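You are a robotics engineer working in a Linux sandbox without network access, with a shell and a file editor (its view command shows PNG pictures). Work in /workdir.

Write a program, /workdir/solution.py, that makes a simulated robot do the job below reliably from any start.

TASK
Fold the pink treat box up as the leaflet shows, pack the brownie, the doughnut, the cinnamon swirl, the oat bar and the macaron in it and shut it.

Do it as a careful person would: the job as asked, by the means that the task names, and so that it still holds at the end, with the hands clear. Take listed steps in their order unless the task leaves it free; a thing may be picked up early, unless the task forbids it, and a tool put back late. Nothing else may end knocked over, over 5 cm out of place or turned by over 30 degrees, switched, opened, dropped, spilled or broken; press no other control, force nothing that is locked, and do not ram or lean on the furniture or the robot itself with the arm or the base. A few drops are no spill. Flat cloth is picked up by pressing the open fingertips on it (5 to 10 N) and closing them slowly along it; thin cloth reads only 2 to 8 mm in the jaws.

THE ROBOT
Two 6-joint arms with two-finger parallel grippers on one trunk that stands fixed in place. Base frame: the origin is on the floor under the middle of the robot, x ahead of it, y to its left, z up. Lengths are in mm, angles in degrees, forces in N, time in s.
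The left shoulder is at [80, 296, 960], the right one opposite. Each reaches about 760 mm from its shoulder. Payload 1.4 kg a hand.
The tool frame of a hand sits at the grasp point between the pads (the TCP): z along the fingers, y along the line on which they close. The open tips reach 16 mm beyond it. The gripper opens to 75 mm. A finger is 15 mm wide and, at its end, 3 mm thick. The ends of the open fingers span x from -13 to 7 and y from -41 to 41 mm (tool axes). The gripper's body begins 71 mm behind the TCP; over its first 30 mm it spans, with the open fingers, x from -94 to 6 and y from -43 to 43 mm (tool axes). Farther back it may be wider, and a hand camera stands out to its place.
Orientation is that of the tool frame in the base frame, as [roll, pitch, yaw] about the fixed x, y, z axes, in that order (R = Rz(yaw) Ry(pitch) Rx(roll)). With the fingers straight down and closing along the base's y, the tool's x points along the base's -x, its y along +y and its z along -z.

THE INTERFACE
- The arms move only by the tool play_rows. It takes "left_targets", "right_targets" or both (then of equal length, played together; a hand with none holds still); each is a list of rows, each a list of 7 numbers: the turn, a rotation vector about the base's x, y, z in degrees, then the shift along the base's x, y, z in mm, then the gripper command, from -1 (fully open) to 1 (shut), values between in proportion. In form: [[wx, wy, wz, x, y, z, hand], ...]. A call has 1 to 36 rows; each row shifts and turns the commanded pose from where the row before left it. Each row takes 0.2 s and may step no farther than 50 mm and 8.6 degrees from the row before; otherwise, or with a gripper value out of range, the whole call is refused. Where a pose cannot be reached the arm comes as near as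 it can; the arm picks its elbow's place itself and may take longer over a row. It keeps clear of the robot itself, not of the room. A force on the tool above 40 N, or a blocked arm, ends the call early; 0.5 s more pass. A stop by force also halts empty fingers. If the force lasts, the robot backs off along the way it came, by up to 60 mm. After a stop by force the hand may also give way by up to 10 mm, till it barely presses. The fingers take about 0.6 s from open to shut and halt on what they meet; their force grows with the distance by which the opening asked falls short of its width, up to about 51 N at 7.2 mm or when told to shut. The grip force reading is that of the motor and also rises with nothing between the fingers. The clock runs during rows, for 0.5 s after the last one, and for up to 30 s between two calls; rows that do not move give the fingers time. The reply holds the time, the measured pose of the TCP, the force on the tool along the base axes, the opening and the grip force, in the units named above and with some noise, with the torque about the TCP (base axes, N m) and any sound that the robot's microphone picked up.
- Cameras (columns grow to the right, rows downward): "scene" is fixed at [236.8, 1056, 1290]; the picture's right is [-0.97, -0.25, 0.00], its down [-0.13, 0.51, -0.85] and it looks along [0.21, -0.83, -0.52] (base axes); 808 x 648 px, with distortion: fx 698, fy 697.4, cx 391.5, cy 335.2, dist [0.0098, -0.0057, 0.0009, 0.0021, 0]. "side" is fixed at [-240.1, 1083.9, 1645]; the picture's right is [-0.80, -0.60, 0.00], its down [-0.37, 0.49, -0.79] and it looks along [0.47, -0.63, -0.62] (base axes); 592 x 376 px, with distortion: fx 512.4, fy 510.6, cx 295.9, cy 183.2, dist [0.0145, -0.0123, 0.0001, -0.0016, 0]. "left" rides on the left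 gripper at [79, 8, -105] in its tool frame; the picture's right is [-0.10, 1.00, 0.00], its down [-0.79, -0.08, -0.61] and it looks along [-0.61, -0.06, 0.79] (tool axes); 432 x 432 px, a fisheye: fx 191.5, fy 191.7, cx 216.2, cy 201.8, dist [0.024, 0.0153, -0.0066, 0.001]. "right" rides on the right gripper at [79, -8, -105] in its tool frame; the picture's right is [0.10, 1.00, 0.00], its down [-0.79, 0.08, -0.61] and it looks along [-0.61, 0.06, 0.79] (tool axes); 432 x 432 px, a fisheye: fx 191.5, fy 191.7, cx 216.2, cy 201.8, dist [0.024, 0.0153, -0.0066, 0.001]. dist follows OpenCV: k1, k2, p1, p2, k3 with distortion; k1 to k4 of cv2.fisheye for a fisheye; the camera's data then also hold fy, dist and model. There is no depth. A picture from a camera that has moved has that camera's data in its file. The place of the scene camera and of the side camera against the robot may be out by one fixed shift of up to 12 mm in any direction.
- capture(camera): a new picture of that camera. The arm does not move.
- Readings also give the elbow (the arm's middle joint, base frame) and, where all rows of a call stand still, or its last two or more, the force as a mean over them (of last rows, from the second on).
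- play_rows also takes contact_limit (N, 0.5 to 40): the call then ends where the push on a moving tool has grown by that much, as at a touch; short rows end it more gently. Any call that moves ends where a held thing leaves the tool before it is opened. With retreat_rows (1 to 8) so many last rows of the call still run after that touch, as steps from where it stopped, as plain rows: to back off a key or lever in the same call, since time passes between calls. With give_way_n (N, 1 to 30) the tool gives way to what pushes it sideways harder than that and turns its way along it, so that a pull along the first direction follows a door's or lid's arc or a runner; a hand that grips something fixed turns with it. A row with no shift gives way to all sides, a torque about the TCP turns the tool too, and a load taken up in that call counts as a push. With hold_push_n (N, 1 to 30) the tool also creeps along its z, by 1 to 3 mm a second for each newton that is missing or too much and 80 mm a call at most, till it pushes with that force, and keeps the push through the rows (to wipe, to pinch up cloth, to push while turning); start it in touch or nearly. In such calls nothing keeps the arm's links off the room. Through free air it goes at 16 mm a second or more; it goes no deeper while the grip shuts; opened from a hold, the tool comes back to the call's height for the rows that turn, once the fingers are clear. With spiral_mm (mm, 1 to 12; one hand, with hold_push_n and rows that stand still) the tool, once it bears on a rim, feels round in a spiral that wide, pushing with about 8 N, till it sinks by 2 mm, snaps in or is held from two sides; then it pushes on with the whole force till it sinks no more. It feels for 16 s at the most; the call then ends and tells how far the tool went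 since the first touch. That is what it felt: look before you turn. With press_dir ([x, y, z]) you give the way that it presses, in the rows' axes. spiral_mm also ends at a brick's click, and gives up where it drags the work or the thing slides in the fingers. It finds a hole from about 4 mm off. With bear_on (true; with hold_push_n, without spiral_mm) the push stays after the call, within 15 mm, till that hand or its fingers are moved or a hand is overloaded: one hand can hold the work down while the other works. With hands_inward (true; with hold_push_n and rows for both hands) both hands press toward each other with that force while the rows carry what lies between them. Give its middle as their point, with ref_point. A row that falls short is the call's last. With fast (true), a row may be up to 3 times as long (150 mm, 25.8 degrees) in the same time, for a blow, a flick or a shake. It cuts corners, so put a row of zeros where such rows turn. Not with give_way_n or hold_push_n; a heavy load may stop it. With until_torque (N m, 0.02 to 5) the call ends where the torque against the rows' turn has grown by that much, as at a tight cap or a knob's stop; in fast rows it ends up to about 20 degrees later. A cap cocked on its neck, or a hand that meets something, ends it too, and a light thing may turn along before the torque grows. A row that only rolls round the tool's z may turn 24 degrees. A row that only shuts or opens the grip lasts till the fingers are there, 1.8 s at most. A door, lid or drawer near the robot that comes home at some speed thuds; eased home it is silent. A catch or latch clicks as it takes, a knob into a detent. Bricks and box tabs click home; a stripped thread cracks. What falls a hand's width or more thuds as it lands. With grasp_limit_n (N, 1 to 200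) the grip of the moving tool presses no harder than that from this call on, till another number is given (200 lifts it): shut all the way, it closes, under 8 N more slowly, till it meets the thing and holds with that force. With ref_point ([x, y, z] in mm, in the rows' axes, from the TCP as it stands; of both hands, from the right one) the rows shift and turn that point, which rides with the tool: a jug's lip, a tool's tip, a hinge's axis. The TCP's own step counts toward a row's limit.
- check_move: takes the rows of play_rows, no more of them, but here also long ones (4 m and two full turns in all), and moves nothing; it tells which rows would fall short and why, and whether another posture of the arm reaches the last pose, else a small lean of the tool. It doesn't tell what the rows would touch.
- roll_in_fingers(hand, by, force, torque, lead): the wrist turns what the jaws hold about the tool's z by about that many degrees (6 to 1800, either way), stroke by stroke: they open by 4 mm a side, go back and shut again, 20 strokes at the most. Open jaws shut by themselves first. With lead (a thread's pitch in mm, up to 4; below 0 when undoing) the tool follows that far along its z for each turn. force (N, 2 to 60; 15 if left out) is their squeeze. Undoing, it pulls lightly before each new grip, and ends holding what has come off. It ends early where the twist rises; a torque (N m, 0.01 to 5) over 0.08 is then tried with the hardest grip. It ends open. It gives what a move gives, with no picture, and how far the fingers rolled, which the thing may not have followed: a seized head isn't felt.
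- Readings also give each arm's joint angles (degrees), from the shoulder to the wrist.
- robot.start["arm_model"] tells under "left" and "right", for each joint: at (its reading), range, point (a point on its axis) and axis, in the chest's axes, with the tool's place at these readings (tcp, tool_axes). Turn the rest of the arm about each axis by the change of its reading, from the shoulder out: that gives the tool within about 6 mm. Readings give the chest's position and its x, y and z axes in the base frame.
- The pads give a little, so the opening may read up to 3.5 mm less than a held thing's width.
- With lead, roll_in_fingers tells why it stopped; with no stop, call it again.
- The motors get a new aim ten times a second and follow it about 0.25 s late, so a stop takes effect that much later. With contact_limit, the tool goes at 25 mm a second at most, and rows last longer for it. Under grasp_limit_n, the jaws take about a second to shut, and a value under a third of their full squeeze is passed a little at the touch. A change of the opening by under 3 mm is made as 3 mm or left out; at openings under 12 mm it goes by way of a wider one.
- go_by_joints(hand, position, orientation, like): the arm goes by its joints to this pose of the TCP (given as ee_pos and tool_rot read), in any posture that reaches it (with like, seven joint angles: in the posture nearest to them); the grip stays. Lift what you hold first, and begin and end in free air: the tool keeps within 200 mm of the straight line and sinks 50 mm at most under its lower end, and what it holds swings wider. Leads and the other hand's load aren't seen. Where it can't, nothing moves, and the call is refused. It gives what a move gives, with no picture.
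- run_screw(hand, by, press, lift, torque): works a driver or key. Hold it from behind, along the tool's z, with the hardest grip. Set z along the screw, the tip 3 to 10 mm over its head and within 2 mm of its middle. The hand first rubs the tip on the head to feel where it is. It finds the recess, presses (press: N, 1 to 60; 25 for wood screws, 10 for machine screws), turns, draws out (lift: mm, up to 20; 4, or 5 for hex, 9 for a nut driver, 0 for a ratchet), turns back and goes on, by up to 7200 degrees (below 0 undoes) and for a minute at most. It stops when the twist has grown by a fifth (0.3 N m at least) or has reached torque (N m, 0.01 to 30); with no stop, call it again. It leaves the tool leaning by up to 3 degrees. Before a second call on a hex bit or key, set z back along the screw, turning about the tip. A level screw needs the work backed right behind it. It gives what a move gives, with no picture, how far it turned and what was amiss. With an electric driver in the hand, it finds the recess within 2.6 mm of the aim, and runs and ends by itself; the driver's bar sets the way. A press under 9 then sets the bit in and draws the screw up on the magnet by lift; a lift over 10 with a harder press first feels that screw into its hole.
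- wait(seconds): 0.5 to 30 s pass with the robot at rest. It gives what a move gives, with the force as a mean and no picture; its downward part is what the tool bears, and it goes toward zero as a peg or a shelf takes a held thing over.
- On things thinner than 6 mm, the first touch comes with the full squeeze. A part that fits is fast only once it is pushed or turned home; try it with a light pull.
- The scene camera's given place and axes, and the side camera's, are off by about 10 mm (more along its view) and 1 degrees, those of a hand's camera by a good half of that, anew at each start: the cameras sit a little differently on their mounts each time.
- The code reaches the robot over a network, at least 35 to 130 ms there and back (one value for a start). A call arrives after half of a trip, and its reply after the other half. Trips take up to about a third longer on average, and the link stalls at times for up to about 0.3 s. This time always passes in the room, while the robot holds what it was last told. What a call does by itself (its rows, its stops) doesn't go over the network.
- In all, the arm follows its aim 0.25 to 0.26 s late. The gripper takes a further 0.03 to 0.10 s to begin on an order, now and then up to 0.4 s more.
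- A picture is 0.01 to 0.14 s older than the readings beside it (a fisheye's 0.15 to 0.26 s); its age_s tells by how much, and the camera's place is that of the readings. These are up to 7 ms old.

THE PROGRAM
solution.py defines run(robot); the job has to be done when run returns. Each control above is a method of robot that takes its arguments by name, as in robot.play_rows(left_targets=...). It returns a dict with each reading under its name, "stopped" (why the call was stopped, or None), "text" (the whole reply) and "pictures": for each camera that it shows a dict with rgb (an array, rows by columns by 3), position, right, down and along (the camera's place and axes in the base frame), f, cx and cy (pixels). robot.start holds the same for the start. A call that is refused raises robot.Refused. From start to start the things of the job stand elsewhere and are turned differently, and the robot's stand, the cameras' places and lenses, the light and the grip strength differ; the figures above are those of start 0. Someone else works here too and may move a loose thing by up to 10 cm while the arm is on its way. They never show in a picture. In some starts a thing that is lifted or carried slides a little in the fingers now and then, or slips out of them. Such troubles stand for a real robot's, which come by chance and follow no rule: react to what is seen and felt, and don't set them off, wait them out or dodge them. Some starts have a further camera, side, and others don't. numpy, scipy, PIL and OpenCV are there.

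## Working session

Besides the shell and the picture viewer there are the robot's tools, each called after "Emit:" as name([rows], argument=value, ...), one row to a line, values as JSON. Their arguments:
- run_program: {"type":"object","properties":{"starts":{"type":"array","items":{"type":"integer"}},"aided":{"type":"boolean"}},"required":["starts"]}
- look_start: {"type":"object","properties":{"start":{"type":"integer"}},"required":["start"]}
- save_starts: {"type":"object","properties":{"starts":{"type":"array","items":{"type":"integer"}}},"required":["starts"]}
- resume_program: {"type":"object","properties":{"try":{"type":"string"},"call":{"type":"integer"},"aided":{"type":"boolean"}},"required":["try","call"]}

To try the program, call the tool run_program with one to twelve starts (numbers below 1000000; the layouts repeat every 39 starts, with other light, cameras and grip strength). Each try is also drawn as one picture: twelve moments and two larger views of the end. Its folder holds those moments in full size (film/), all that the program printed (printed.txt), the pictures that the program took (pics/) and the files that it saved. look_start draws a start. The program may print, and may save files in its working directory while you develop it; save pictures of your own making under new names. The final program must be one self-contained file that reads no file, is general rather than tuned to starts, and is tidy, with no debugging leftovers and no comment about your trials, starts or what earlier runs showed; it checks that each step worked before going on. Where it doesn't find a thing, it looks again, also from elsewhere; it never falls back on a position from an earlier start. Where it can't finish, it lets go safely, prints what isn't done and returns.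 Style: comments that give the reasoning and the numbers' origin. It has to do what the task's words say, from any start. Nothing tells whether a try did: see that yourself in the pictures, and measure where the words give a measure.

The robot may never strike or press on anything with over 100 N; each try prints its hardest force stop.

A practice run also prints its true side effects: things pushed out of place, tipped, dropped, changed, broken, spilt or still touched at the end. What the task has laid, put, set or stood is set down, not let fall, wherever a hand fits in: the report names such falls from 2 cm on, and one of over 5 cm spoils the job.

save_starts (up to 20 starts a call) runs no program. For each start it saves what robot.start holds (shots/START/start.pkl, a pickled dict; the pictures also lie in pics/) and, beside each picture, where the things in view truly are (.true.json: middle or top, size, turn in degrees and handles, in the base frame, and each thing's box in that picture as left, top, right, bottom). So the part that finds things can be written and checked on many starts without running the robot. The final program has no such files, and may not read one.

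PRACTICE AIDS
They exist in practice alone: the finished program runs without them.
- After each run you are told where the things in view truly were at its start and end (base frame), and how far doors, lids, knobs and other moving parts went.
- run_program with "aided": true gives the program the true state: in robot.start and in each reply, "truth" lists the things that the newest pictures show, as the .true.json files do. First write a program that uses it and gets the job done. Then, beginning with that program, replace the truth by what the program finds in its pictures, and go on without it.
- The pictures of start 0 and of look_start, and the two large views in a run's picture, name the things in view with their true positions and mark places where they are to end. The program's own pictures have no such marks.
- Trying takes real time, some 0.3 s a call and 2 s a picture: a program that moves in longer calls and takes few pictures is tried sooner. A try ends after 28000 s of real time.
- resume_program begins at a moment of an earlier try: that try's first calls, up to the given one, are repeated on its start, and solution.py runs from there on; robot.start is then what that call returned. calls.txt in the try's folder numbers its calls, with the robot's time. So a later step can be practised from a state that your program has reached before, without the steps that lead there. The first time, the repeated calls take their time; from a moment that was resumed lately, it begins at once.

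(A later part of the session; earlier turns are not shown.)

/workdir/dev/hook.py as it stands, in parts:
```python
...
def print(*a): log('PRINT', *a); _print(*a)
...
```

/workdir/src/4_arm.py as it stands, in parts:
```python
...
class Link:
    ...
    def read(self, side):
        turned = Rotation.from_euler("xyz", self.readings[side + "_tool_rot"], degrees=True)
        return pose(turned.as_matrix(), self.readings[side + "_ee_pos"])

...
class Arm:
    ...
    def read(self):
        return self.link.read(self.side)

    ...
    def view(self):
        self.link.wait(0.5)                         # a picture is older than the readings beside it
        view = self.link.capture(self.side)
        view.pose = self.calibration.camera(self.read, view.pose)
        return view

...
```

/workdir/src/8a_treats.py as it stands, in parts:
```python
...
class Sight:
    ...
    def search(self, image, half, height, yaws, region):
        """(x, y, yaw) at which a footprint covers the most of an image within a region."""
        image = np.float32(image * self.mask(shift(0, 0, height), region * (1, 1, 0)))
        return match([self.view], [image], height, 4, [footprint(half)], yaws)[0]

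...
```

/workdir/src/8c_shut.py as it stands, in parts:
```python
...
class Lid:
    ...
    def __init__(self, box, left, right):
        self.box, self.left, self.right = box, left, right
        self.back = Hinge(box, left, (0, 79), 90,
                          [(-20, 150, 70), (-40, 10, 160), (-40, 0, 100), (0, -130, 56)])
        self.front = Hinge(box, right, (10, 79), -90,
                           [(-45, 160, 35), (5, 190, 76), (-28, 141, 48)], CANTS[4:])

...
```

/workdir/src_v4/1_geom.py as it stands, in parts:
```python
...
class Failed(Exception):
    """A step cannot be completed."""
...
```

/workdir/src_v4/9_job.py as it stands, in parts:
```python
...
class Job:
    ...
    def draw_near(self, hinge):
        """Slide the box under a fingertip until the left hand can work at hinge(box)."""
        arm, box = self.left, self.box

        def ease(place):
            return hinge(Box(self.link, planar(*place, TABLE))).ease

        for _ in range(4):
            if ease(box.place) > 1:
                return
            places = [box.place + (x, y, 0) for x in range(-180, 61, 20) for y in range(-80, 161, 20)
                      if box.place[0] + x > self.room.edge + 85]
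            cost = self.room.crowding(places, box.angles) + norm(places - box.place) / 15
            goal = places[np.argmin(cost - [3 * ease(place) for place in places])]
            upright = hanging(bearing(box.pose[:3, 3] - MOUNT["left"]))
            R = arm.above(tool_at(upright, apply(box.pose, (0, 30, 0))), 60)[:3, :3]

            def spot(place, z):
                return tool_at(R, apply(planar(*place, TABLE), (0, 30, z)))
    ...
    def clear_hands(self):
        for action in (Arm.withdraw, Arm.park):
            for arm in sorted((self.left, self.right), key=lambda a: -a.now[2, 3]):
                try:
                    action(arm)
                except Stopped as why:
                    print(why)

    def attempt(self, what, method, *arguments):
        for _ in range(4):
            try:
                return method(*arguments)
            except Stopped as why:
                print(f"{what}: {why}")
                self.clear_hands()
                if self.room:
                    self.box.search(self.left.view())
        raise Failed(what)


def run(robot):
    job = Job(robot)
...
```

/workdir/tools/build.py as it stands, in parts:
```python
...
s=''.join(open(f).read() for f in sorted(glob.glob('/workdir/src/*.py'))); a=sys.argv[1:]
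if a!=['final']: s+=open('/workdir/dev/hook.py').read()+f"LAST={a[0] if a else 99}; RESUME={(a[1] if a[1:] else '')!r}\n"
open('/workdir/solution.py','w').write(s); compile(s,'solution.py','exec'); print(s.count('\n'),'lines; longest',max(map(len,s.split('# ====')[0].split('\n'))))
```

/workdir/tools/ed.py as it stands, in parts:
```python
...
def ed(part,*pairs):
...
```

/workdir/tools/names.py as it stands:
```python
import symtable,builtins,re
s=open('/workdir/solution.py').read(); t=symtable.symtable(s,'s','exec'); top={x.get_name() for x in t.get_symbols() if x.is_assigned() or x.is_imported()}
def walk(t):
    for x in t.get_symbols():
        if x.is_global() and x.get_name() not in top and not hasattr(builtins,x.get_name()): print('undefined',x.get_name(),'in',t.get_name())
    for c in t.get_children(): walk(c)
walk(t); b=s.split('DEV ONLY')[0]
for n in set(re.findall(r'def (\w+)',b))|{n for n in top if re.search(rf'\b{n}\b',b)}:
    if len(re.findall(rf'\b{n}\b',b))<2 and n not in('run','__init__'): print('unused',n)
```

```bash
cd /workdir; cat src/8b_pack.py src/7_walls.py
```

```text
# -------------------------------------------------------------------------------- packing

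GRASP = vec(-3, 0, 6)               # where between the pads a treat's middle is held
GENTLE = 4                          # N; soft food keeps a dent from about 7 N on
FIRST = operator.itemgetter(0)


def reach(arm, T):
    """An arm's least margin on its way down to a pose."""
    return min(arm.margin(shift(0, 0, z) @ T) for z in (0, 40, 85))


class Packer:
    """Finds the treats and carries them into the box."""

    def __init__(self, box, room, left, right):
        self.box, self.room, self.arms = box, room, (right, left)
        self.waiting = [Treat(name) for name in TREATS]
        self.packed = {}                            # treat: its pose in the box's frame
        self.shunned = []                           # poses at which a hand has been stopped
        self.board = box.pose @ shift(40, -250, 0)  # until it is seen: the table before the box

    def in_box(self, place):
        return (np.abs(apply(inv(self.box.pose), (*place[:2], 0))[:2]) < (96.5, 79)).all()

    def level(self, place):
        """Height of what a treat at that place lies on."""
        on_board = (np.abs(apply(inv(self.board), (*place[:2], 0))[:2]) < BOARD).all()
        return TABLE + (CARD if self.in_box(place) else BOARD_HEIGHT * on_board)

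    def around(self, T, half):
        return np.maximum(apply(T, footprint(half)), (self.room.edge, -np.inf, 0))

    def update(self, sight, treats, afield=False):
        """Note where treats show, and give those that do."""
        seen = []
        for treat in treats:
            T, shown, region = treat.pose, False, self.around(self.board, BOARD + 90)
            if T is not None:
                region = self.around(T, (150,))
                T, _, share = sight.fit(treat, place_of(T), T[2, 3])
                shown = share > 0.45 and apart(T, treat.pose) < 18
            elif afield:
                region = np.r_[self.around(self.board, BOARD + 160), self.around(self.box.pose, (200,))]
            if not shown:
                place = sight.search(sight.chance[treat.name], treat.half, TABLE + 25,
                                     range(0, treat.symmetry, 15), region)
                T, share, _ = sight.fit(treat, place, self.level(place))
                shown = share > 0.27 and (afield or not self.in_box(place))
            if shown and sight.covers(treat, T):
                treat.pose = T
                seen.append(treat)
        return seen

    def sight(self, arm):
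        return Sight(arm, [treat for treat in self.others(None) if treat in self.packed])

    def look_down(self, T):
        """Look at a place from 30 cm above it, with the right hand unless it is out of reach."""
        def options():
            for arm, lean in itertools.product(self.arms, (0, 8, -8, 16, -16, 24, 32)):
                out = bearing(T[:3, 3] - MOUNT[arm.side])
                yield arm, tool_at(hanging(out, lean, out), T[:3, 3], vec(58, 0, 200))

        arm, target = max(options(), key=lambda option: min(5, Arm.margin(*option)))
        self.go(arm, target, 130)
        return self.sight(arm)

    def go(self, arm, target, height):
        for other in self.arms:
            if other is not arm:
                other.park()
        arm.travel(target, OPEN, height)
        arm.anchor()

    def survey(self):
        """Find the board and all waiting treats, looking farther afield while one is missing."""
        for _ in range(3):
            before, sight = self.board, self.look_down(self.board)
            self.board = planar(*sight.search(sight.wood, BOARD, TABLE + BOARD_HEIGHT,
                                              range(0, 180, 4), self.around(before, (380,))), TABLE)
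            if apart(self.board, before) < 50:
                break
        self.update(sight, self.waiting)
        corners = [self.board @ shift(*130 * polar(angle), 0) for angle in range(45, 360, 90)]
        for i, T in enumerate([*corners, self.box.pose @ shift(0, -50, 0), *corners]):
            if any(treat.pose is None for treat in self.waiting):
                self.update(self.look_down(T), self.waiting, afield=i >= len(corners))

    def others(self, treat):
        for other, place in self.packed.items():
            other.pose = self.box.pose @ place
        return [t for t in (*self.waiting, *self.packed) if t is not treat and t.pose is not None]

    def free_place(self, treat, frame, half, wish, spacing):
        """The pose nearest to a wished (x, y, yaw) at which a treat lies within a rectangle and
        apart from the others.  It is given in the box's frame."""
        steps, choices = np.array(list(itertools.product(*[range(-100, 101, 5)] * 2, [0]))), []
        for yaw in (0, 90):
            T = planar(*wish) @ planar(0, 0, yaw)
            outlines = apply(T, footprint(treat.half, 10)) + steps[:, None]
            room = (half - np.abs(outlines[..., :2])).min(axis=(1, 2))
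            for other in self.others(treat):
                room = np.minimum(room, other.distance(apply(frame, outlines)) - spacing)
            cost = norm(steps) + yaw / 2 - 50 * room.clip(None, 0)
            choices.append((cost.min(), shift(*steps[cost.argmin()]) @ T))
        return inv(self.box.pose) @ frame @ min(choices, key=FIRST)[1]

    def slot(self, treat):
        """Its place in the 166 by 126 mm that the wings, the flap and the back ears leave."""
        return self.free_place(treat, self.box.pose @ shift(0, 3, CARD), (83, 63), (*treat.slot, 0), 3)

    def relay(self, treat):
        """A place on the board from which the left hand can take it over."""
        wish = inv(self.board) @ planar(380, 30, -45)
        return self.free_place(treat, self.board @ shift(0, 0, BOARD_HEIGHT), BOARD - 12,
                               (*wish[:2, 3].clip(45 - BOARD, BOARD - 45), yaw_of(wish)), 25)

    def ease(self, treat, arm, T, gap):
        """How freely a hand comes down to T: its clearance in mm, unless the reach is tighter.

        Card gives way, so the walls may be brushed."""
        margin = reach(arm, T)
        if margin < 2:
            return margin - 12
        hand = apply(T, np.r_[finger(gap, 1), finger(gap, -1)])
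        x, y, z = apply(inv(self.box.pose), hand).T
        inward = np.minimum(95 - np.abs(x), 72.5 - np.abs(y - 1.7))
        walls = distance(np.c_[inward if self.in_box(T[:2, 3]) else -10 - inward, z - 57])
        lid = distance(np.c_[np.abs(x) - 100, 120 - y, z - 50 - 0.52 * (y - 79)])   # with its wings
        failures = sum(norm(rotvec(inv(bad) @ T)) < 20 and apart(bad, T) < 25
                       for bad in self.shunned)
        return min(9, margin, walls + 3, lid,
                   *(t.distance(hand) for t in self.others(treat))) - 4 * failures

    def release(self, treat, arm, grip, goal):
        """The best way to set a held treat down: its ease, and the hand's pose in the box's frame.

        Where the reach asks for it, the treat is set down a little aslant.  Up to a lean of 30
        degrees the camera stays over the walls."""
        out = bearing(apply(self.box.pose, goal[:3, 3]) - MOUNT[arm.side]) - self.box.place[2]
        options = []
        for tilt in (tilt for tilt in (0, 8, 16) if -grip[2, 2] > cos(31 - tilt)):
            T = pose(turn(vec(*polar(out - 90), 0), tilt) @ goal[:3, :3], goal[:3, 3])
            T = shift(0, 0, goal[2, 3] - apply(T, footprint(treat.half))[:, 2].min()) @ T
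            # Held, the treat is centred between the fingers, which then barely need to open.
            options += [(self.ease(treat, arm, self.box.pose @ hand, treat.width - 1) - tilt / 8, hand)
                        for hand in T @ treat.turns @ grip]
        return max(options, key=FIRST)

    def plan(self, treat, goal):
        """The best way to move a treat: its ease, the arm, and the grip in the treat's frame."""
        plans = []
        for lean, arm in itertools.product((-8, 0, 7, 14, 22, 30), self.arms):
            # The fingers' lowest corner stays 3.5 mm over what the treat lies on.
            height = 3.5 + 10 * cos(lean) + 10 * sin(abs(lean))
            grips = treat.turns @ tool_at(hanging(0, lean), height * EZ, GRASP)
            take, grip = max(((self.ease(treat, arm, treat.pose @ grip, treat.opening), grip)
                              for grip in grips), key=FIRST)
            leave = self.release(treat, arm, grip, goal)[0]
            plans.append((min(take, leave) - abs(lean - 15) / 20, arm, grip))
        return max(plans, key=FIRST)

    def rake(self, treat):
        """Draw a treat that is too far to be gripped toward the right arm, with two fingertips.

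        They stay 9 mm high: the stretched arm sags by up to 5, and must not hook the board."""
        arm, out = self.arms[0], bearing(treat.pose[:3, 3] - MOUNT["right"])
        frame = planar(*treat.pose[:2, 3], out, treat.pose[2, 3])
        far = apply(inv(frame) @ treat.pose, footprint(treat.half))[:, 0].max()

        def behind(lean, pull, z):
            return frame @ tool_at(hanging(0, lean), (far + 12 + lean / 3 - pull, 0, z), TIP + 7 * EX)

        lean = max(range(0, 61, 5), key=lambda lean: min(5, reach(arm, behind(lean, 0, 9))))
        treat.pose = None
        self.go(arm, behind(lean, 0, 50), 85)
        arm.follow([(behind(lean, *spot), 22) for spot in ((0, 50), (0, 9), (95, 9), (85, 60))],
                   pace=8)

    def aim(self, treat, ease, arm, grip):
        """Bring the hand over a treat, and give the grip unless the plan no longer holds.

        The treat may be moved meanwhile, so the last look is from just over the treats' tops."""
        T = treat.pose @ grip
        self.go(arm, shift(0, 0, 70) @ T, 85)
        for z, treats in ((70, self.waiting), (32, [treat])):
            arm.move(shift(0, 0, z) @ T, pace=15)
            if treat not in self.update(self.sight(arm), treats):
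                treat.pose = None
                self.shunned.append(T)
                return None
            grip = min(treat.turns @ grip, key=lambda grip: norm(rotvec(inv(T) @ treat.pose @ grip)))
            before, T = T, treat.pose @ grip
            if apart(T, before) > 15 or self.ease(treat, arm, T, treat.opening) < min(ease - 3, 1):
                return None
        return grip

    def pick(self, treat, arm, T):
        """Grip a treat and lift it.  Jaws that close further on the way show that it slips."""
        arm.follow([(shift(0, 0, z) @ T, treat.opening) for z in (32, 32, 15, 0, 0)], pace=15)
        arm.move(T, 0, rows=6, squeeze=GENTLE)
        arm.check_grip(treat.name, treat.width - 16, treat.width + 8)
        gap = arm.gap
        for z in (15, 80):
            arm.move(shift(0, 0, z) @ T, pace=15)
            arm.check_grip(treat.name, gap - 3, gap + 3)

    def put(self, treat, arm, grip, goal):
        """Carry the held treat over the wall, set it down and see that it lies there.

        It goes high enough to clear the wall even if it has slid down to the fingertips."""
        box, gap = self.box, arm.gap
        on_board = not self.in_box(apply(box.pose, goal[:3, 3]))
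        for tries_left in (3, 2, 1, 0):
            ease, release = self.release(treat, arm, grip, goal)
            if ease < -9 or not tries_left:
                raise Stopped("the box has moved")
            arm.travel(shift(0, 0, 85) @ box.pose @ release, 0, 92, pace=25, squeeze=GENTLE)
            if on_board or box.look(arm) < 12 and reach(arm, box.pose @ release) > 1.5:
                break
        arm.check_grip(treat.name, gap - 10, gap + 3)
        T = box.pose @ release
        arm.follow([(shift(0, 0, z) @ T, 0) for z in (85, 12, 5, 0, -1)], pace=15)
        arm.follow([(T, gap + 9)] * 4 + [(shift(0, 0, 80) @ T, gap + 9)], pace=15)
        sight = Sight(arm)
        if sight.chance["card"][sight.mask(T @ inv(grip), treat.hull) > 0].mean() > 0.55:
            raise Stopped(f"the {treat.name} does not lie in its place")
        return release @ inv(grip)

    def put_back(self, treat, arm, taken):
        """Set a treat that is still held down where it was taken, so that it does not fall."""
        for _ in range(3):
            with suppress(Stopped):
                if arm.opening == 0:
                    arm.anchor()
                    arm.move(arm.now, squeeze=GENTLE)
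                    arm.check_grip(treat.name, 15, OPEN)
                    arm.travel(shift(0, 0, 10) @ taken, 0, 92, pace=20, squeeze=GENTLE)
                    arm.follow([(taken, 0)] * 2 + [(taken, treat.opening)] * 4)

    def move(self, treat, goal):
        """Carry a treat to a pose in the box's frame, and give the pose at which it then lies.

        Gives None, and leaves it alone, if from close by it lies otherwise than was thought."""
        ease, arm, grip = self.plan(treat, goal)
        taken = None
        try:
            grip = self.aim(treat, ease, arm, grip)
            if grip is None:
                return None
            taken, treat.pose = treat.pose @ grip, None
            self.pick(treat, arm, taken)
            return self.put(treat, arm, grip, goal)
        except Stopped:
            self.shunned.append(arm.target)
            if taken is not None:
                self.put_back(treat, arm, taken)
            raise

    def pack_one(self):
        """Pack the first treat that can go straight in; while none can, bring one nearer."""
        for least in [-3] * 7 + [-9] * 2:               # of ease; in the end a tight fit will do
            if any(treat.pose is None for treat in self.waiting):
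                self.survey()
            seen = [treat for treat in self.waiting if treat.pose is not None]
            if not seen:
                raise Stopped(f"the {self.waiting[0].name} is not in sight")
            ready = next((t for t in seen if self.plan(t, self.slot(t))[0] > least), None)
            away = {treat: norm((treat.pose[:3, 3] - MOUNT["right"])[:2]) for treat in seen}
            treat, lying = ready or min(seen, key=away.get), None
            if ready:
                lying = self.move(treat, self.slot(treat))
            elif self.in_box(treat.pose[:2, 3]):    # it has slipped in, and no finger fits beside it
                lying = inv(self.box.pose) @ treat.pose
            elif self.plan(treat, self.relay(treat))[0] > least:
                self.move(treat, self.relay(treat))
            elif away[treat] > 450 and treat.pose[0, 3] > self.room.edge + 140:
                self.rake(treat)
            if lying is not None:
                self.waiting.remove(treat)
                self.packed[treat] = lying
                return
        raise Stopped(f"the {treat.name} cannot be gripped")

# ---------------------------------------------------------------- the front and back walls

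CANTS = (0, 5, 10, 15, 20, 25, 30, 35)
THREE_LAYERS = (6, 12)              # the double wall with an ear in it reads 8.2 mm in the jaws


def pin_base(box, arm):
    """Hold the box down in the middle of its base, with the hand leaning toward the lid."""
    def spot(z):
        return box.pose @ tool_at(hanging(0, 25, -90), (5, 15, z))

    box.approach(arm, lambda: spot(60), 0, 115)
    arm.follow([(spot(8), 0)] + [(loaded(arm.side, spot(CARD - 0.2 * press), -press * EZ), 0)
                                 for press in np.linspace(0, 18, 5)], pace=12)


def on_inner_wall(front, inner, r=38):
    """(u, z) of a point r along the inner wall, from the two walls' angles to the table."""
    return 60 * polar(front) + r * polar(inner) + (0, CARD / 2)


def raise_front_wall(box, arm):
    """Reach under the inner wall's raised edge and swing the front wall up."""
    hinge = Hinge(box, arm, (-10, -79), -90, [(-15, 122, 7), (-35, -20, 90)], CANTS)
    tip = hinge.inner(0) - 3 * EX
    low = 6 + 10 * sin(hinge.cant)
    hinge.approach(-15, 122, 45, tip, 0)
    box.expect({"front wall": (49, 0, 54), "inner wall": (25, 0, 35)})
    arm.follow([(hinge.at(*spot, tip), 0) for spot in
                ((-15, 121, low), (-30, 101, low), (-35, 92, 22), (-35, 68, 32))], pace=10)
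    arc = [r * polar(a) for a, r in ((35, 74), (45, 74), (55, 75), (65, 82), (75, 88), (85, 91),
                                     (95, 91), (105, 88), (112, 85))]
    arm.follow([(hinge.at(-35, *p, tip), 0) for p in arc])
    arm.link.wait(3)
    back = [on_inner_wall(*angles) for angles in ((80, 128), (65, 104), (50, 80), (35, 50))]
    arm.follow([(hinge.at(-35, *p, tip), 0) for p in back + [(95, 75)]], pace=15)
    box.look(arm)


def roll_inner_wall(hinge):
    """Push the inner wall up, over the ears and down, and pinch it against the front wall."""
    box, arm = hinge.box, hinge.arm
    front, bend = box.angles["front wall"], box.angles["wall top"] + box.angles["inner wall"]

    def pushing(lean, front, inner, gap, force):
        """The inner fingertip pushing square on the inner wall."""
        return hinge.at(lean, *on_inner_wall(front, inner), hinge.inner(gap), -force * cos(inner),
                        force * sin(inner)), gap

    if bend < 70:
        hinge.approach(-35, *(on_inner_wall(front, front + bend) + 22 * polar(front + bend - 90)),
                       hinge.inner(0), 0, 115)
        # The creases are alike, so the inner wall bends about half as far as the front wall.  The
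        # jaws open on the way, so that the outer finger comes down outside.
        way = [pushing(lean, f, f + max(bend, b), gap, force) for lean, f, b, gap, force in (
            (-35, front, 0, 0, 0), (-35, 60, 35, 0, 1), (-35, 70, 40, 0, 1.5), (-30, 80, 50, 0, 2),
            (-20, 87, 63, 20, 2), (-10, 88, 84, 60, 4), (0, 88, 102, 70, 6)) if f >= front]
    else:
        # Rolled once before, it lies too flat for that: the outer finger raises the front wall.
        outer = hinge.outer(41)
        hinge.approach(-40, *(48 * polar(front) + (22, 0)), outer, 41, 115)
        way = [(hinge.at(lean, *(48 * polar(f) + (2, 0)), outer), 41)
               for lean, f in ((-40, front), (-40, 70), (-30, 82), (-15, 90))]
        way.append(pushing(0, 90, 200, 41, 6))
    # What the walls spring back to if they have to be let go.
    box.expect({"front wall": (51, 25, 92), "wall top": (28, 5, 40), "inner wall": (74, 15, 95)})
    arm.follow(way, pace=6, twirl=4)
    for _ in range(12):                             # the creases yield slowly
        u, z = hinge.where(hinge.inner(arm.gap))
        inner = 180 + bearing((-u - 2, 60 - z))
        if inner > 242:
            break
        u, z = (-2, 60) + 38 * polar(inner + 2)
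        gap = min(70, 25 - u)
        force = (box.pose @ hinge.frame)[:3, :3] @ (-8 * sin(inner), 0, 20 * cos(inner))
        arm.move(loaded(arm.side, hinge.at(0, u, z, hinge.inner(gap)), force, hinge.inner(gap)),
                 gap, rows=10, pace=6, twirl=4)
    if inner < 235:
        raise Stopped("the inner wall does not go down")
    for z, gap in ((22, 28), (17, 18), (17, 0)):
        arm.move(hinge.at(0, min(-3, 3 - gap / 2), z), gap, rows=6, pace=6, twirl=4)
    arm.check_grip("double wall", *THREE_LAYERS)
    # Enough to keep the tabs over their slots against the creases' 9 N, and no more.
    arm.move(hinge.at(0, -3, 19), rows=3, squeeze=16)


def let_front_wall_go(hinge):
    """Leave along the inner wall's arc, since it springs open unless its tabs are in."""
    hinge.arm.follow([(hinge.at(0, *spot, hinge.inner(gap)), gap) for *spot, gap in (
        (-13, 22, 20), (-20, 26, 36), (-30, 35, 60), (-38, 55, OPEN), (-32, 75, OPEN),
        (-20, 95, OPEN), (-10, 125, OPEN))], pace=12, squeeze=200)


def press_wall_top(box, arm, x, y, holder=None):
    """Press the rolled front wall down, so that its tabs go into the slots of the base.

    The hand that holds it, at the hinge holder, helps.  Tells whether the fingers stayed on top."""
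    def spot(z, lean):
        return box.pose @ tool_at(turn(EY, lean[0]) @ hanging(-90, lean[1], -90), (x, y, z), PAD)

    def pressing(press):
        return loaded(arm.side, spot(60 - press / 4, lean), -press * EZ, PAD), 0

    # Away from the other hand as far as it can, and else upright.
    lean = max(itertools.product(np.linspace(x / 5, 0, 4), (0, 6, 12, 18)),
               key=lambda lean: min(5, arm.margin(spot(78, lean))))
    box.approach(arm, lambda: spot(78, lean), 0, 85)
    press = 20
    arm.follow([pressing(p) for p in np.linspace(0, press, 14)], pace=8)
    for helping in (5, 10, 15, 18, 18):
        on_top = apply(arm.now, PAD)[2] > TABLE + 45
        if on_top:
            press = arm.trim(press, 31)             # the tabs go home at about 29 N
            arm.follow([pressing(press)] * 6, pace=3, twirl=1)
            if holder:
                holder.arm.move(holder.at(0, -3, 19, press=helping), rows=3, pace=4, twirl=2)
    if holder:
        holder.arm.move(holder.at(0, *holder.where(TIP), press=3), pace=6, twirl=3)
    arm.follow([pressing(press / 2), pressing(0)] * int(on_top) + [(spot(85, lean), 0)], pace=10)
    arm.link.adrift.update(MOUNT)
    return on_top


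def crease_back_wall(box, arm):
    """Tip the box up by its front wall: the table holds the lid, so the back wall's hinge bends."""
    top = 72

    def held(angle, height=14):
        return angle, *(154.7 * polar(angle) + (height - CARD / 2) * polar(angle + 90)
                        + (0, CARD / 2))

    hinge = Hinge(box, arm, (-55, 79), -90, [held(a) for a in np.linspace(0, top, 7)], CANTS)
    hinge.approach(*held(0, 75), TIP, 35, 85)
    arm.follow([(hinge.at(*held(0)), gap) for gap in (35, 0)], squeeze=40)
    arm.check_grip("front wall", *THREE_LAYERS)
    arm.follow([(hinge.at(*held(angle)), 0) for angle in np.linspace(0, top, 17)])
    arm.link.wait(4)
    arm.follow([(hinge.at(*held(angle)), 0) for angle in np.linspace(top, 0, 15)]
               + [(hinge.at(*held(0, height)), 35) for height in (14, 14, 14, 85)])
    box.angles["back wall"] = 28
```

```bash
cd /workdir; grep -n "Failed" src/*.py dev/hook.py; cat dev/hook.py | head -150; sed -n 1,60p src/1_geom.py
```

```text
src/1_geom.py:20:class Failed(Exception):
src/9_job.py:263:        raise Failed(what)
src/9_job.py:272:        except Failed:
dev/hook.py:96:        print('FAIL', traceback.format_exc() if not isinstance(e, Failed) else e)


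# ======================================================================= DEV ONLY (logging)
import sys, pickle, glob, os, traceback, time
np.set_printoptions(precision=0, suppress=True, linewidth=250)
SH = {n: ''.join(w[0] for w in n.split()).upper() for n in PANELS}; SH.update({'lid': 'LID', 'flap': 'FL'})
TN = {n: 'pink treat box ' + {'flap': 'lid flap', 'left wing': 'left lid wing', 'right wing': 'right lid wing'}.get(n, n) for n in PANELS}
class D: truth = {}; calls = 0; job = None; last = {}; views = []; t = 0
_print = print
def log(*a):
    with open('log.txt', 'a') as f: _print(f'{D.t:.0f}', *a, file=f)
def print(*a): log('PRINT', *a); _print(*a)
def f0(v, n=0): return ','.join(f'{x:.{n}f}' for x in v)
def tplace():
    b = D.truth.get('pink treat box'); return vec(*b['centre'][:2], b['yaw']) if b else None
def tstate():
    if not D.truth: return ''
    b = D.truth['pink treat box']; s = f"| {f0(tplace())}" + (f" z{b['centre'][2]:.0f}" if b['centre'][2] > 742.5 else '')
    for n in PANELS:
        a = D.truth.get(TN[n], {}).get('now')
        if a is not None and abs(a - D.last.get(n, 0)) >= 2: s += f' {SH[n]}={a:.0f}'; D.last[n] = a
    return s
def caller():
    f = sys._getframe(2)
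    while f.f_code.co_name in ('move', 'travel', 'approach', 'check_grip', '_follow', '_look', '<lambda>'): f = f.f_back
    return f'{f.f_code.co_name}+{f.f_lineno - f.f_code.co_firstlineno}'
_call = Link.call
def call(self, control, **kw):
    D.calls += 1; r = _call(self, control, **kw); D.t = r.get('time', D.t)
    D.truth.update({t['name']: t for t in r.get('truth') or []})
    for k, v in r.items():
        if not (k.startswith(('left_', 'right_', 'chest', 'stop')) or 'joints allow' in k or k in ('text', 'time', 'truth', 'pictures', 'arm_model', 'taken')): log('  !', k, ':', str(v)[:200])
    return r
Link.call = call
_fol = Arm.follow
def _follow(self, way, *a, **kw):
    try: _fol(self, way, *a, **kw)
    finally:
        B = D.job.box.pose if D.job.box else np.eye(4); tr = sys._getframe(1).f_code.co_name == 'travel'
        m = min(self.margin(T) for T, _ in way)
        log(('  t ' if tr else '  m ') + self.side[0], caller(), f'p{f0(apply(inv(B) @ self.now, TIP))} e{f0(B[:3, :3].T @ apply(self.now - way[-1][0], TIP))} F{f0(B[:3, :3].T @ self.reading("ft_force"))} g{self.gap:.1f}/{self.reading("gripper_force"):.0f}' + (f' m{m:.0f}' if m < 1 else ''), tstate())
Arm.follow = _follow
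_tr = View.track
def track(self, box, angles, ranges, *a):
    r = _tr(self, box, angles, ranges, *a); D.fit = (r[2], self.agreement(r[0], r[1]), r[0][2, 3] - TABLE)
    D.views.append(dict(t=D.t, png=cv2.imencode('.png', self.data['rgb'])[1], data={k: v for k, v in self.data.items() if k != 'rgb'}, pose=self.pose, box=box, angles=dict(angles), ranges=ranges, result=(r[0], dict(r[1]), r[2]), truth=dict(D.truth)))
    return r
View.track = track
_lk = Box.look
def _look(self, arm):
    d = -1; ranges = self.ranges
    try: d = _lk(self, arm); return d
    finally:
        log('  look', arm.side[0], caller(), f'#{len(D.views) - 1} d{d:.0f} n{D.fit[0]} a{D.fit[1]:.2f} z{D.fit[2]:.1f}', 'err ' + f0(self.place - tplace(), 1) if D.truth else f0(self.place),
            *[f"{SH[n]}={self.angles[n]:.0f}" + (f"({D.truth[TN[n]]['now']:.0f})" if TN[n] in D.truth else '') for n in ranges or {}])
Box.look = _look
def terr(t):
    g = D.truth.get(t.name)
    if t.pose is None: return t.name[0] + '-'
    return t.name[0] + (f0(t.pose[:3, 3] - g['centre'] + (0, 0, t.height / 2)) + (f"/{(yaw_of(t.pose) - g['yaw'] + t.symmetry / 2) % t.symmetry - t.symmetry / 2:.0f}" if len(t.half) > 1 else '') if g else f0(t.pose[:3, 3]))
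_fit = Sight.fit; D.q = {}
def fit_(self, t, *a): r = _fit(self, t, *a); D.q[t.name] = r[1]; return r
Sight.fit = fit_
_up = Packer.update
def update_(self, sight, treats, **kw):
    r = _up(self, sight, treats, **kw); log('  treats', f'c{D.calls}', *[f'{terr(t)}({"+" if t in r else "?"}{D.q[t.name]:.2f})' for t in treats]); return r
Packer.update = update_
def inbox():
    if not D.truth: return ''
    B = inv(planar(*tplace(), TABLE))
    return ' '.join(f"{n[0]}({f0(apply(B, D.truth[n]['centre']))}/{D.truth[n]['yaw'] - tplace()[2]:.0f})" for n in TREATS if n in D.truth and abs(apply(B, D.truth[n]['centre'])[1]) < 85)
def run(robot):
    job = D.job = Job(robot); first = 0; D.t = robot.start['time']
    D.truth.update({t['name']: t for t in robot.start.get('truth') or []})
    key = lambda r: np.r_[r['left_ee_pos'], r['right_ee_pos'], r['time'] / 20]
    if D.t > 1:
        S = min((pickle.load(open(f, 'rb')) for f in glob.glob(f'/workdir/runs/{RESUME}*/state*.pkl')), key=lambda S: norm(S['key'] - key(robot.start)))
        first, D.calls, D.truth = S['i'], S['calls'], {**S['truth'], **D.truth} if D.truth else {}; job.box = Box(job.link, None); job.room = Room.__new__(Room); job.room.__dict__ = S['room']; job.box.__dict__.update(S['box'])
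        for a in (job.left, job.right): x, job.link.commands[a.side], a.opening = S[a.side]; job.link.adrift = set(); a.calibration = Calibration(a.side, x)
        job.__dict__.update(S.get('extra', {}))
        if S.get('packer'):
            def mkt(d): t = Treat(d['name']); t.pose = d['pose']; return t
            P = job.packer = Packer(job.box, job.room, job.left, job.right); P.board = S['packer'][0]; P.waiting, P.packed = ([mkt(d) for d in l] for l in S['packer'][1:]); P.packed = {t: inv(job.box.pose) @ t.pose for t in P.packed}; job.link.food = True
    try:
        for i, step in list(enumerate(job.steps()))[first:LAST]:
            if i:
                job.link.wait(0.5); job.packer and job.packer.others(None)
                pickle.dump(dict(i=i, calls=D.calls, truth=D.truth, key=key(job.link.readings), room=job.room.__dict__, box={k: v for k, v in job.box.__dict__.items() if k != 'link'},
                    extra={k: v for k, v in job.__dict__.items() if k not in ('link', 'left', 'right', 'box', 'room', 'packer')},
                    packer=job.packer and (job.packer.board, [t.__dict__ for t in job.packer.waiting], [t.__dict__ for t in job.packer.packed]),
                    **{a.side: (np.r_[a.calibration.offsets, a.calibration.foot, a.calibration.camera_error], job.link.commands[a.side], a.opening) for a in (job.left, job.right)}), open(f'state{i}.pkl', 'wb'))
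            log(f'== {i} {step[0]} (call {D.calls})'); job.attempt(*step)
            log('DONE', step[0], *[f"{SH[n]}={D.truth[TN[n]]['now']:.0f}" for n in PANELS if TN[n] in D.truth and abs(D.truth[TN[n]]['now']) > 2], f0(job.box.place), inbox())
        log('FINISHED')
    except Exception as e:
        print('FAIL', traceback.format_exc() if not isinstance(e, Failed) else e)
    pickle.dump(D.views, open('views.pkl', 'wb'))
"""Fold the pink treat box, pack the five treats in it and shut it.

The blank is modelled as rigid panels on hinges and is followed with the hand cameras, which
also calibrate the arms against it.  Creased card springs back about half way, so each flap is
folded well past its final angle.  Every step is checked by sight, feel or sound and is tried
again where it has not worked.  Units are mm, degrees, N and s throughout.
"""
import functools
import itertools
import operator
import re
from contextlib import suppress

import cv2
import numpy as np
from scipy.optimize import least_squares
from scipy.spatial.transform import Rotation


class Failed(Exception):
    """A step cannot be completed."""


class Stopped(Exception):
    """A move ended early; the step that made it may begin again."""


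# ------------------------------------------------------------------------------- geometry

EX, EY, EZ = np.eye(3)
TABLE = 740.0                       # height of the table top, as measured by touch


def vec(*a):
    return np.array(a, float)


def sin(deg):
    return np.sin(np.radians(deg))


def cos(deg):
    return np.cos(np.radians(deg))


def polar(deg):
    return vec(cos(deg), sin(deg))


def bearing(v):
    return np.degrees(np.arctan2(v[1], v[0]))


def norm(v):
    return np.linalg.norm(v, axis=-1)


def turn(axis, deg=1.0):
    """Rotation matrix about a unit axis, or of a rotation vector in degrees."""
    return cv2.Rodrigues(np.radians(deg) * np.asarray(axis, float))[0]
```

```bash
cd /workdir; cp -r src src_v5; cat > /tmp/e.py <<'EOF'
exec(open('/workdir/tools/ed.py').read())
ed('1', '''class Failed(Exception):
    """A step cannot be completed."""


class Stopped(Exception):
    """A move ended early; the step that made it may begin again."""
''', '''class Stopped(Exception):
    """A move ended early or a check failed; the step may begin again."""


MISHAPS = (Stopped, ValueError, IndexError, cv2.error)  # the latter from fits to useless pictures
''')
ed('9', '''        for _ in range(4):
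            if ease(box.place) > 1:
                return
''', '''        for least in (4, 1, 1, 1):
            if ease(box.place) > least:
                return
''', '''    def attempt(self, what, method, *arguments):...        raise Failed(what)
''', '''    def attempt(self, what, method, *arguments):
        """Try a step up to four times, and tell whether it has worked."""
        for retry in range(4):
            try:
                if retry and self.room:
                    self.box.search(self.left.view())
                method(*arguments)
                return True
            except MISHAPS as why:
                print(f"{what}: {why}")
                self.clear_hands()
        return False
''', '''        try:
            job.attempt(*step)
        except Failed:
''', '''        if not job.attempt(*step):
''')
ed('8b', "if arm.opening == 0:", "if arm.opening == 0 and arm.gap > 15:",
 '''        except Stopped:
            self.shunned''', '''        except MISHAPS:
            self.shunned''')
ed('8c', "(10, 79), -90", "(-5, 79), -90")
EOF
python3 /tmp/e.py
python3 - <<'EOF'
s=open('/workdir/dev/hook.py').read()
s=s.replace("; job.attempt(*step)\n","\n            if not job.attempt(*step): raise Failed(step[0])\n").replace("_print = print\n","_print = print\nclass Failed(Exception): pass\n")
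open('/workdir/dev/hook.py','w').write(s)
EOF
python3 tools/build.py final; python3 tools/names.py; python3 tools/build.py 99 110; tail -32 src/9_job.py
```

```text
2040 lines; longest 104
2140 lines; longest 104
                ("shut the lid", self.shut)]

    def clear_hands(self):
        for action in (Arm.withdraw, Arm.park):
            for arm in sorted((self.left, self.right), key=lambda a: -a.now[2, 3]):
                try:
                    action(arm)
                except Stopped as why:
                    print(why)

    def attempt(self, what, method, *arguments):
        """Try a step up to four times, and tell whether it has worked."""
        for retry in range(4):
            try:
                if retry and self.room:
                    self.box.search(self.left.view())
                method(*arguments)
                return True
            except MISHAPS as why:
                print(f"{what}: {why}")
                self.clear_hands()
        return False


def run(robot):
    job = Job(robot)
    steps = job.steps()
    for i, step in enumerate(steps):
        if not job.attempt(*step):
            print("Not done:", ", ".join(what for what, *_ in steps[i:]))
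            return
    print("The box is folded, packed and shut.")
```

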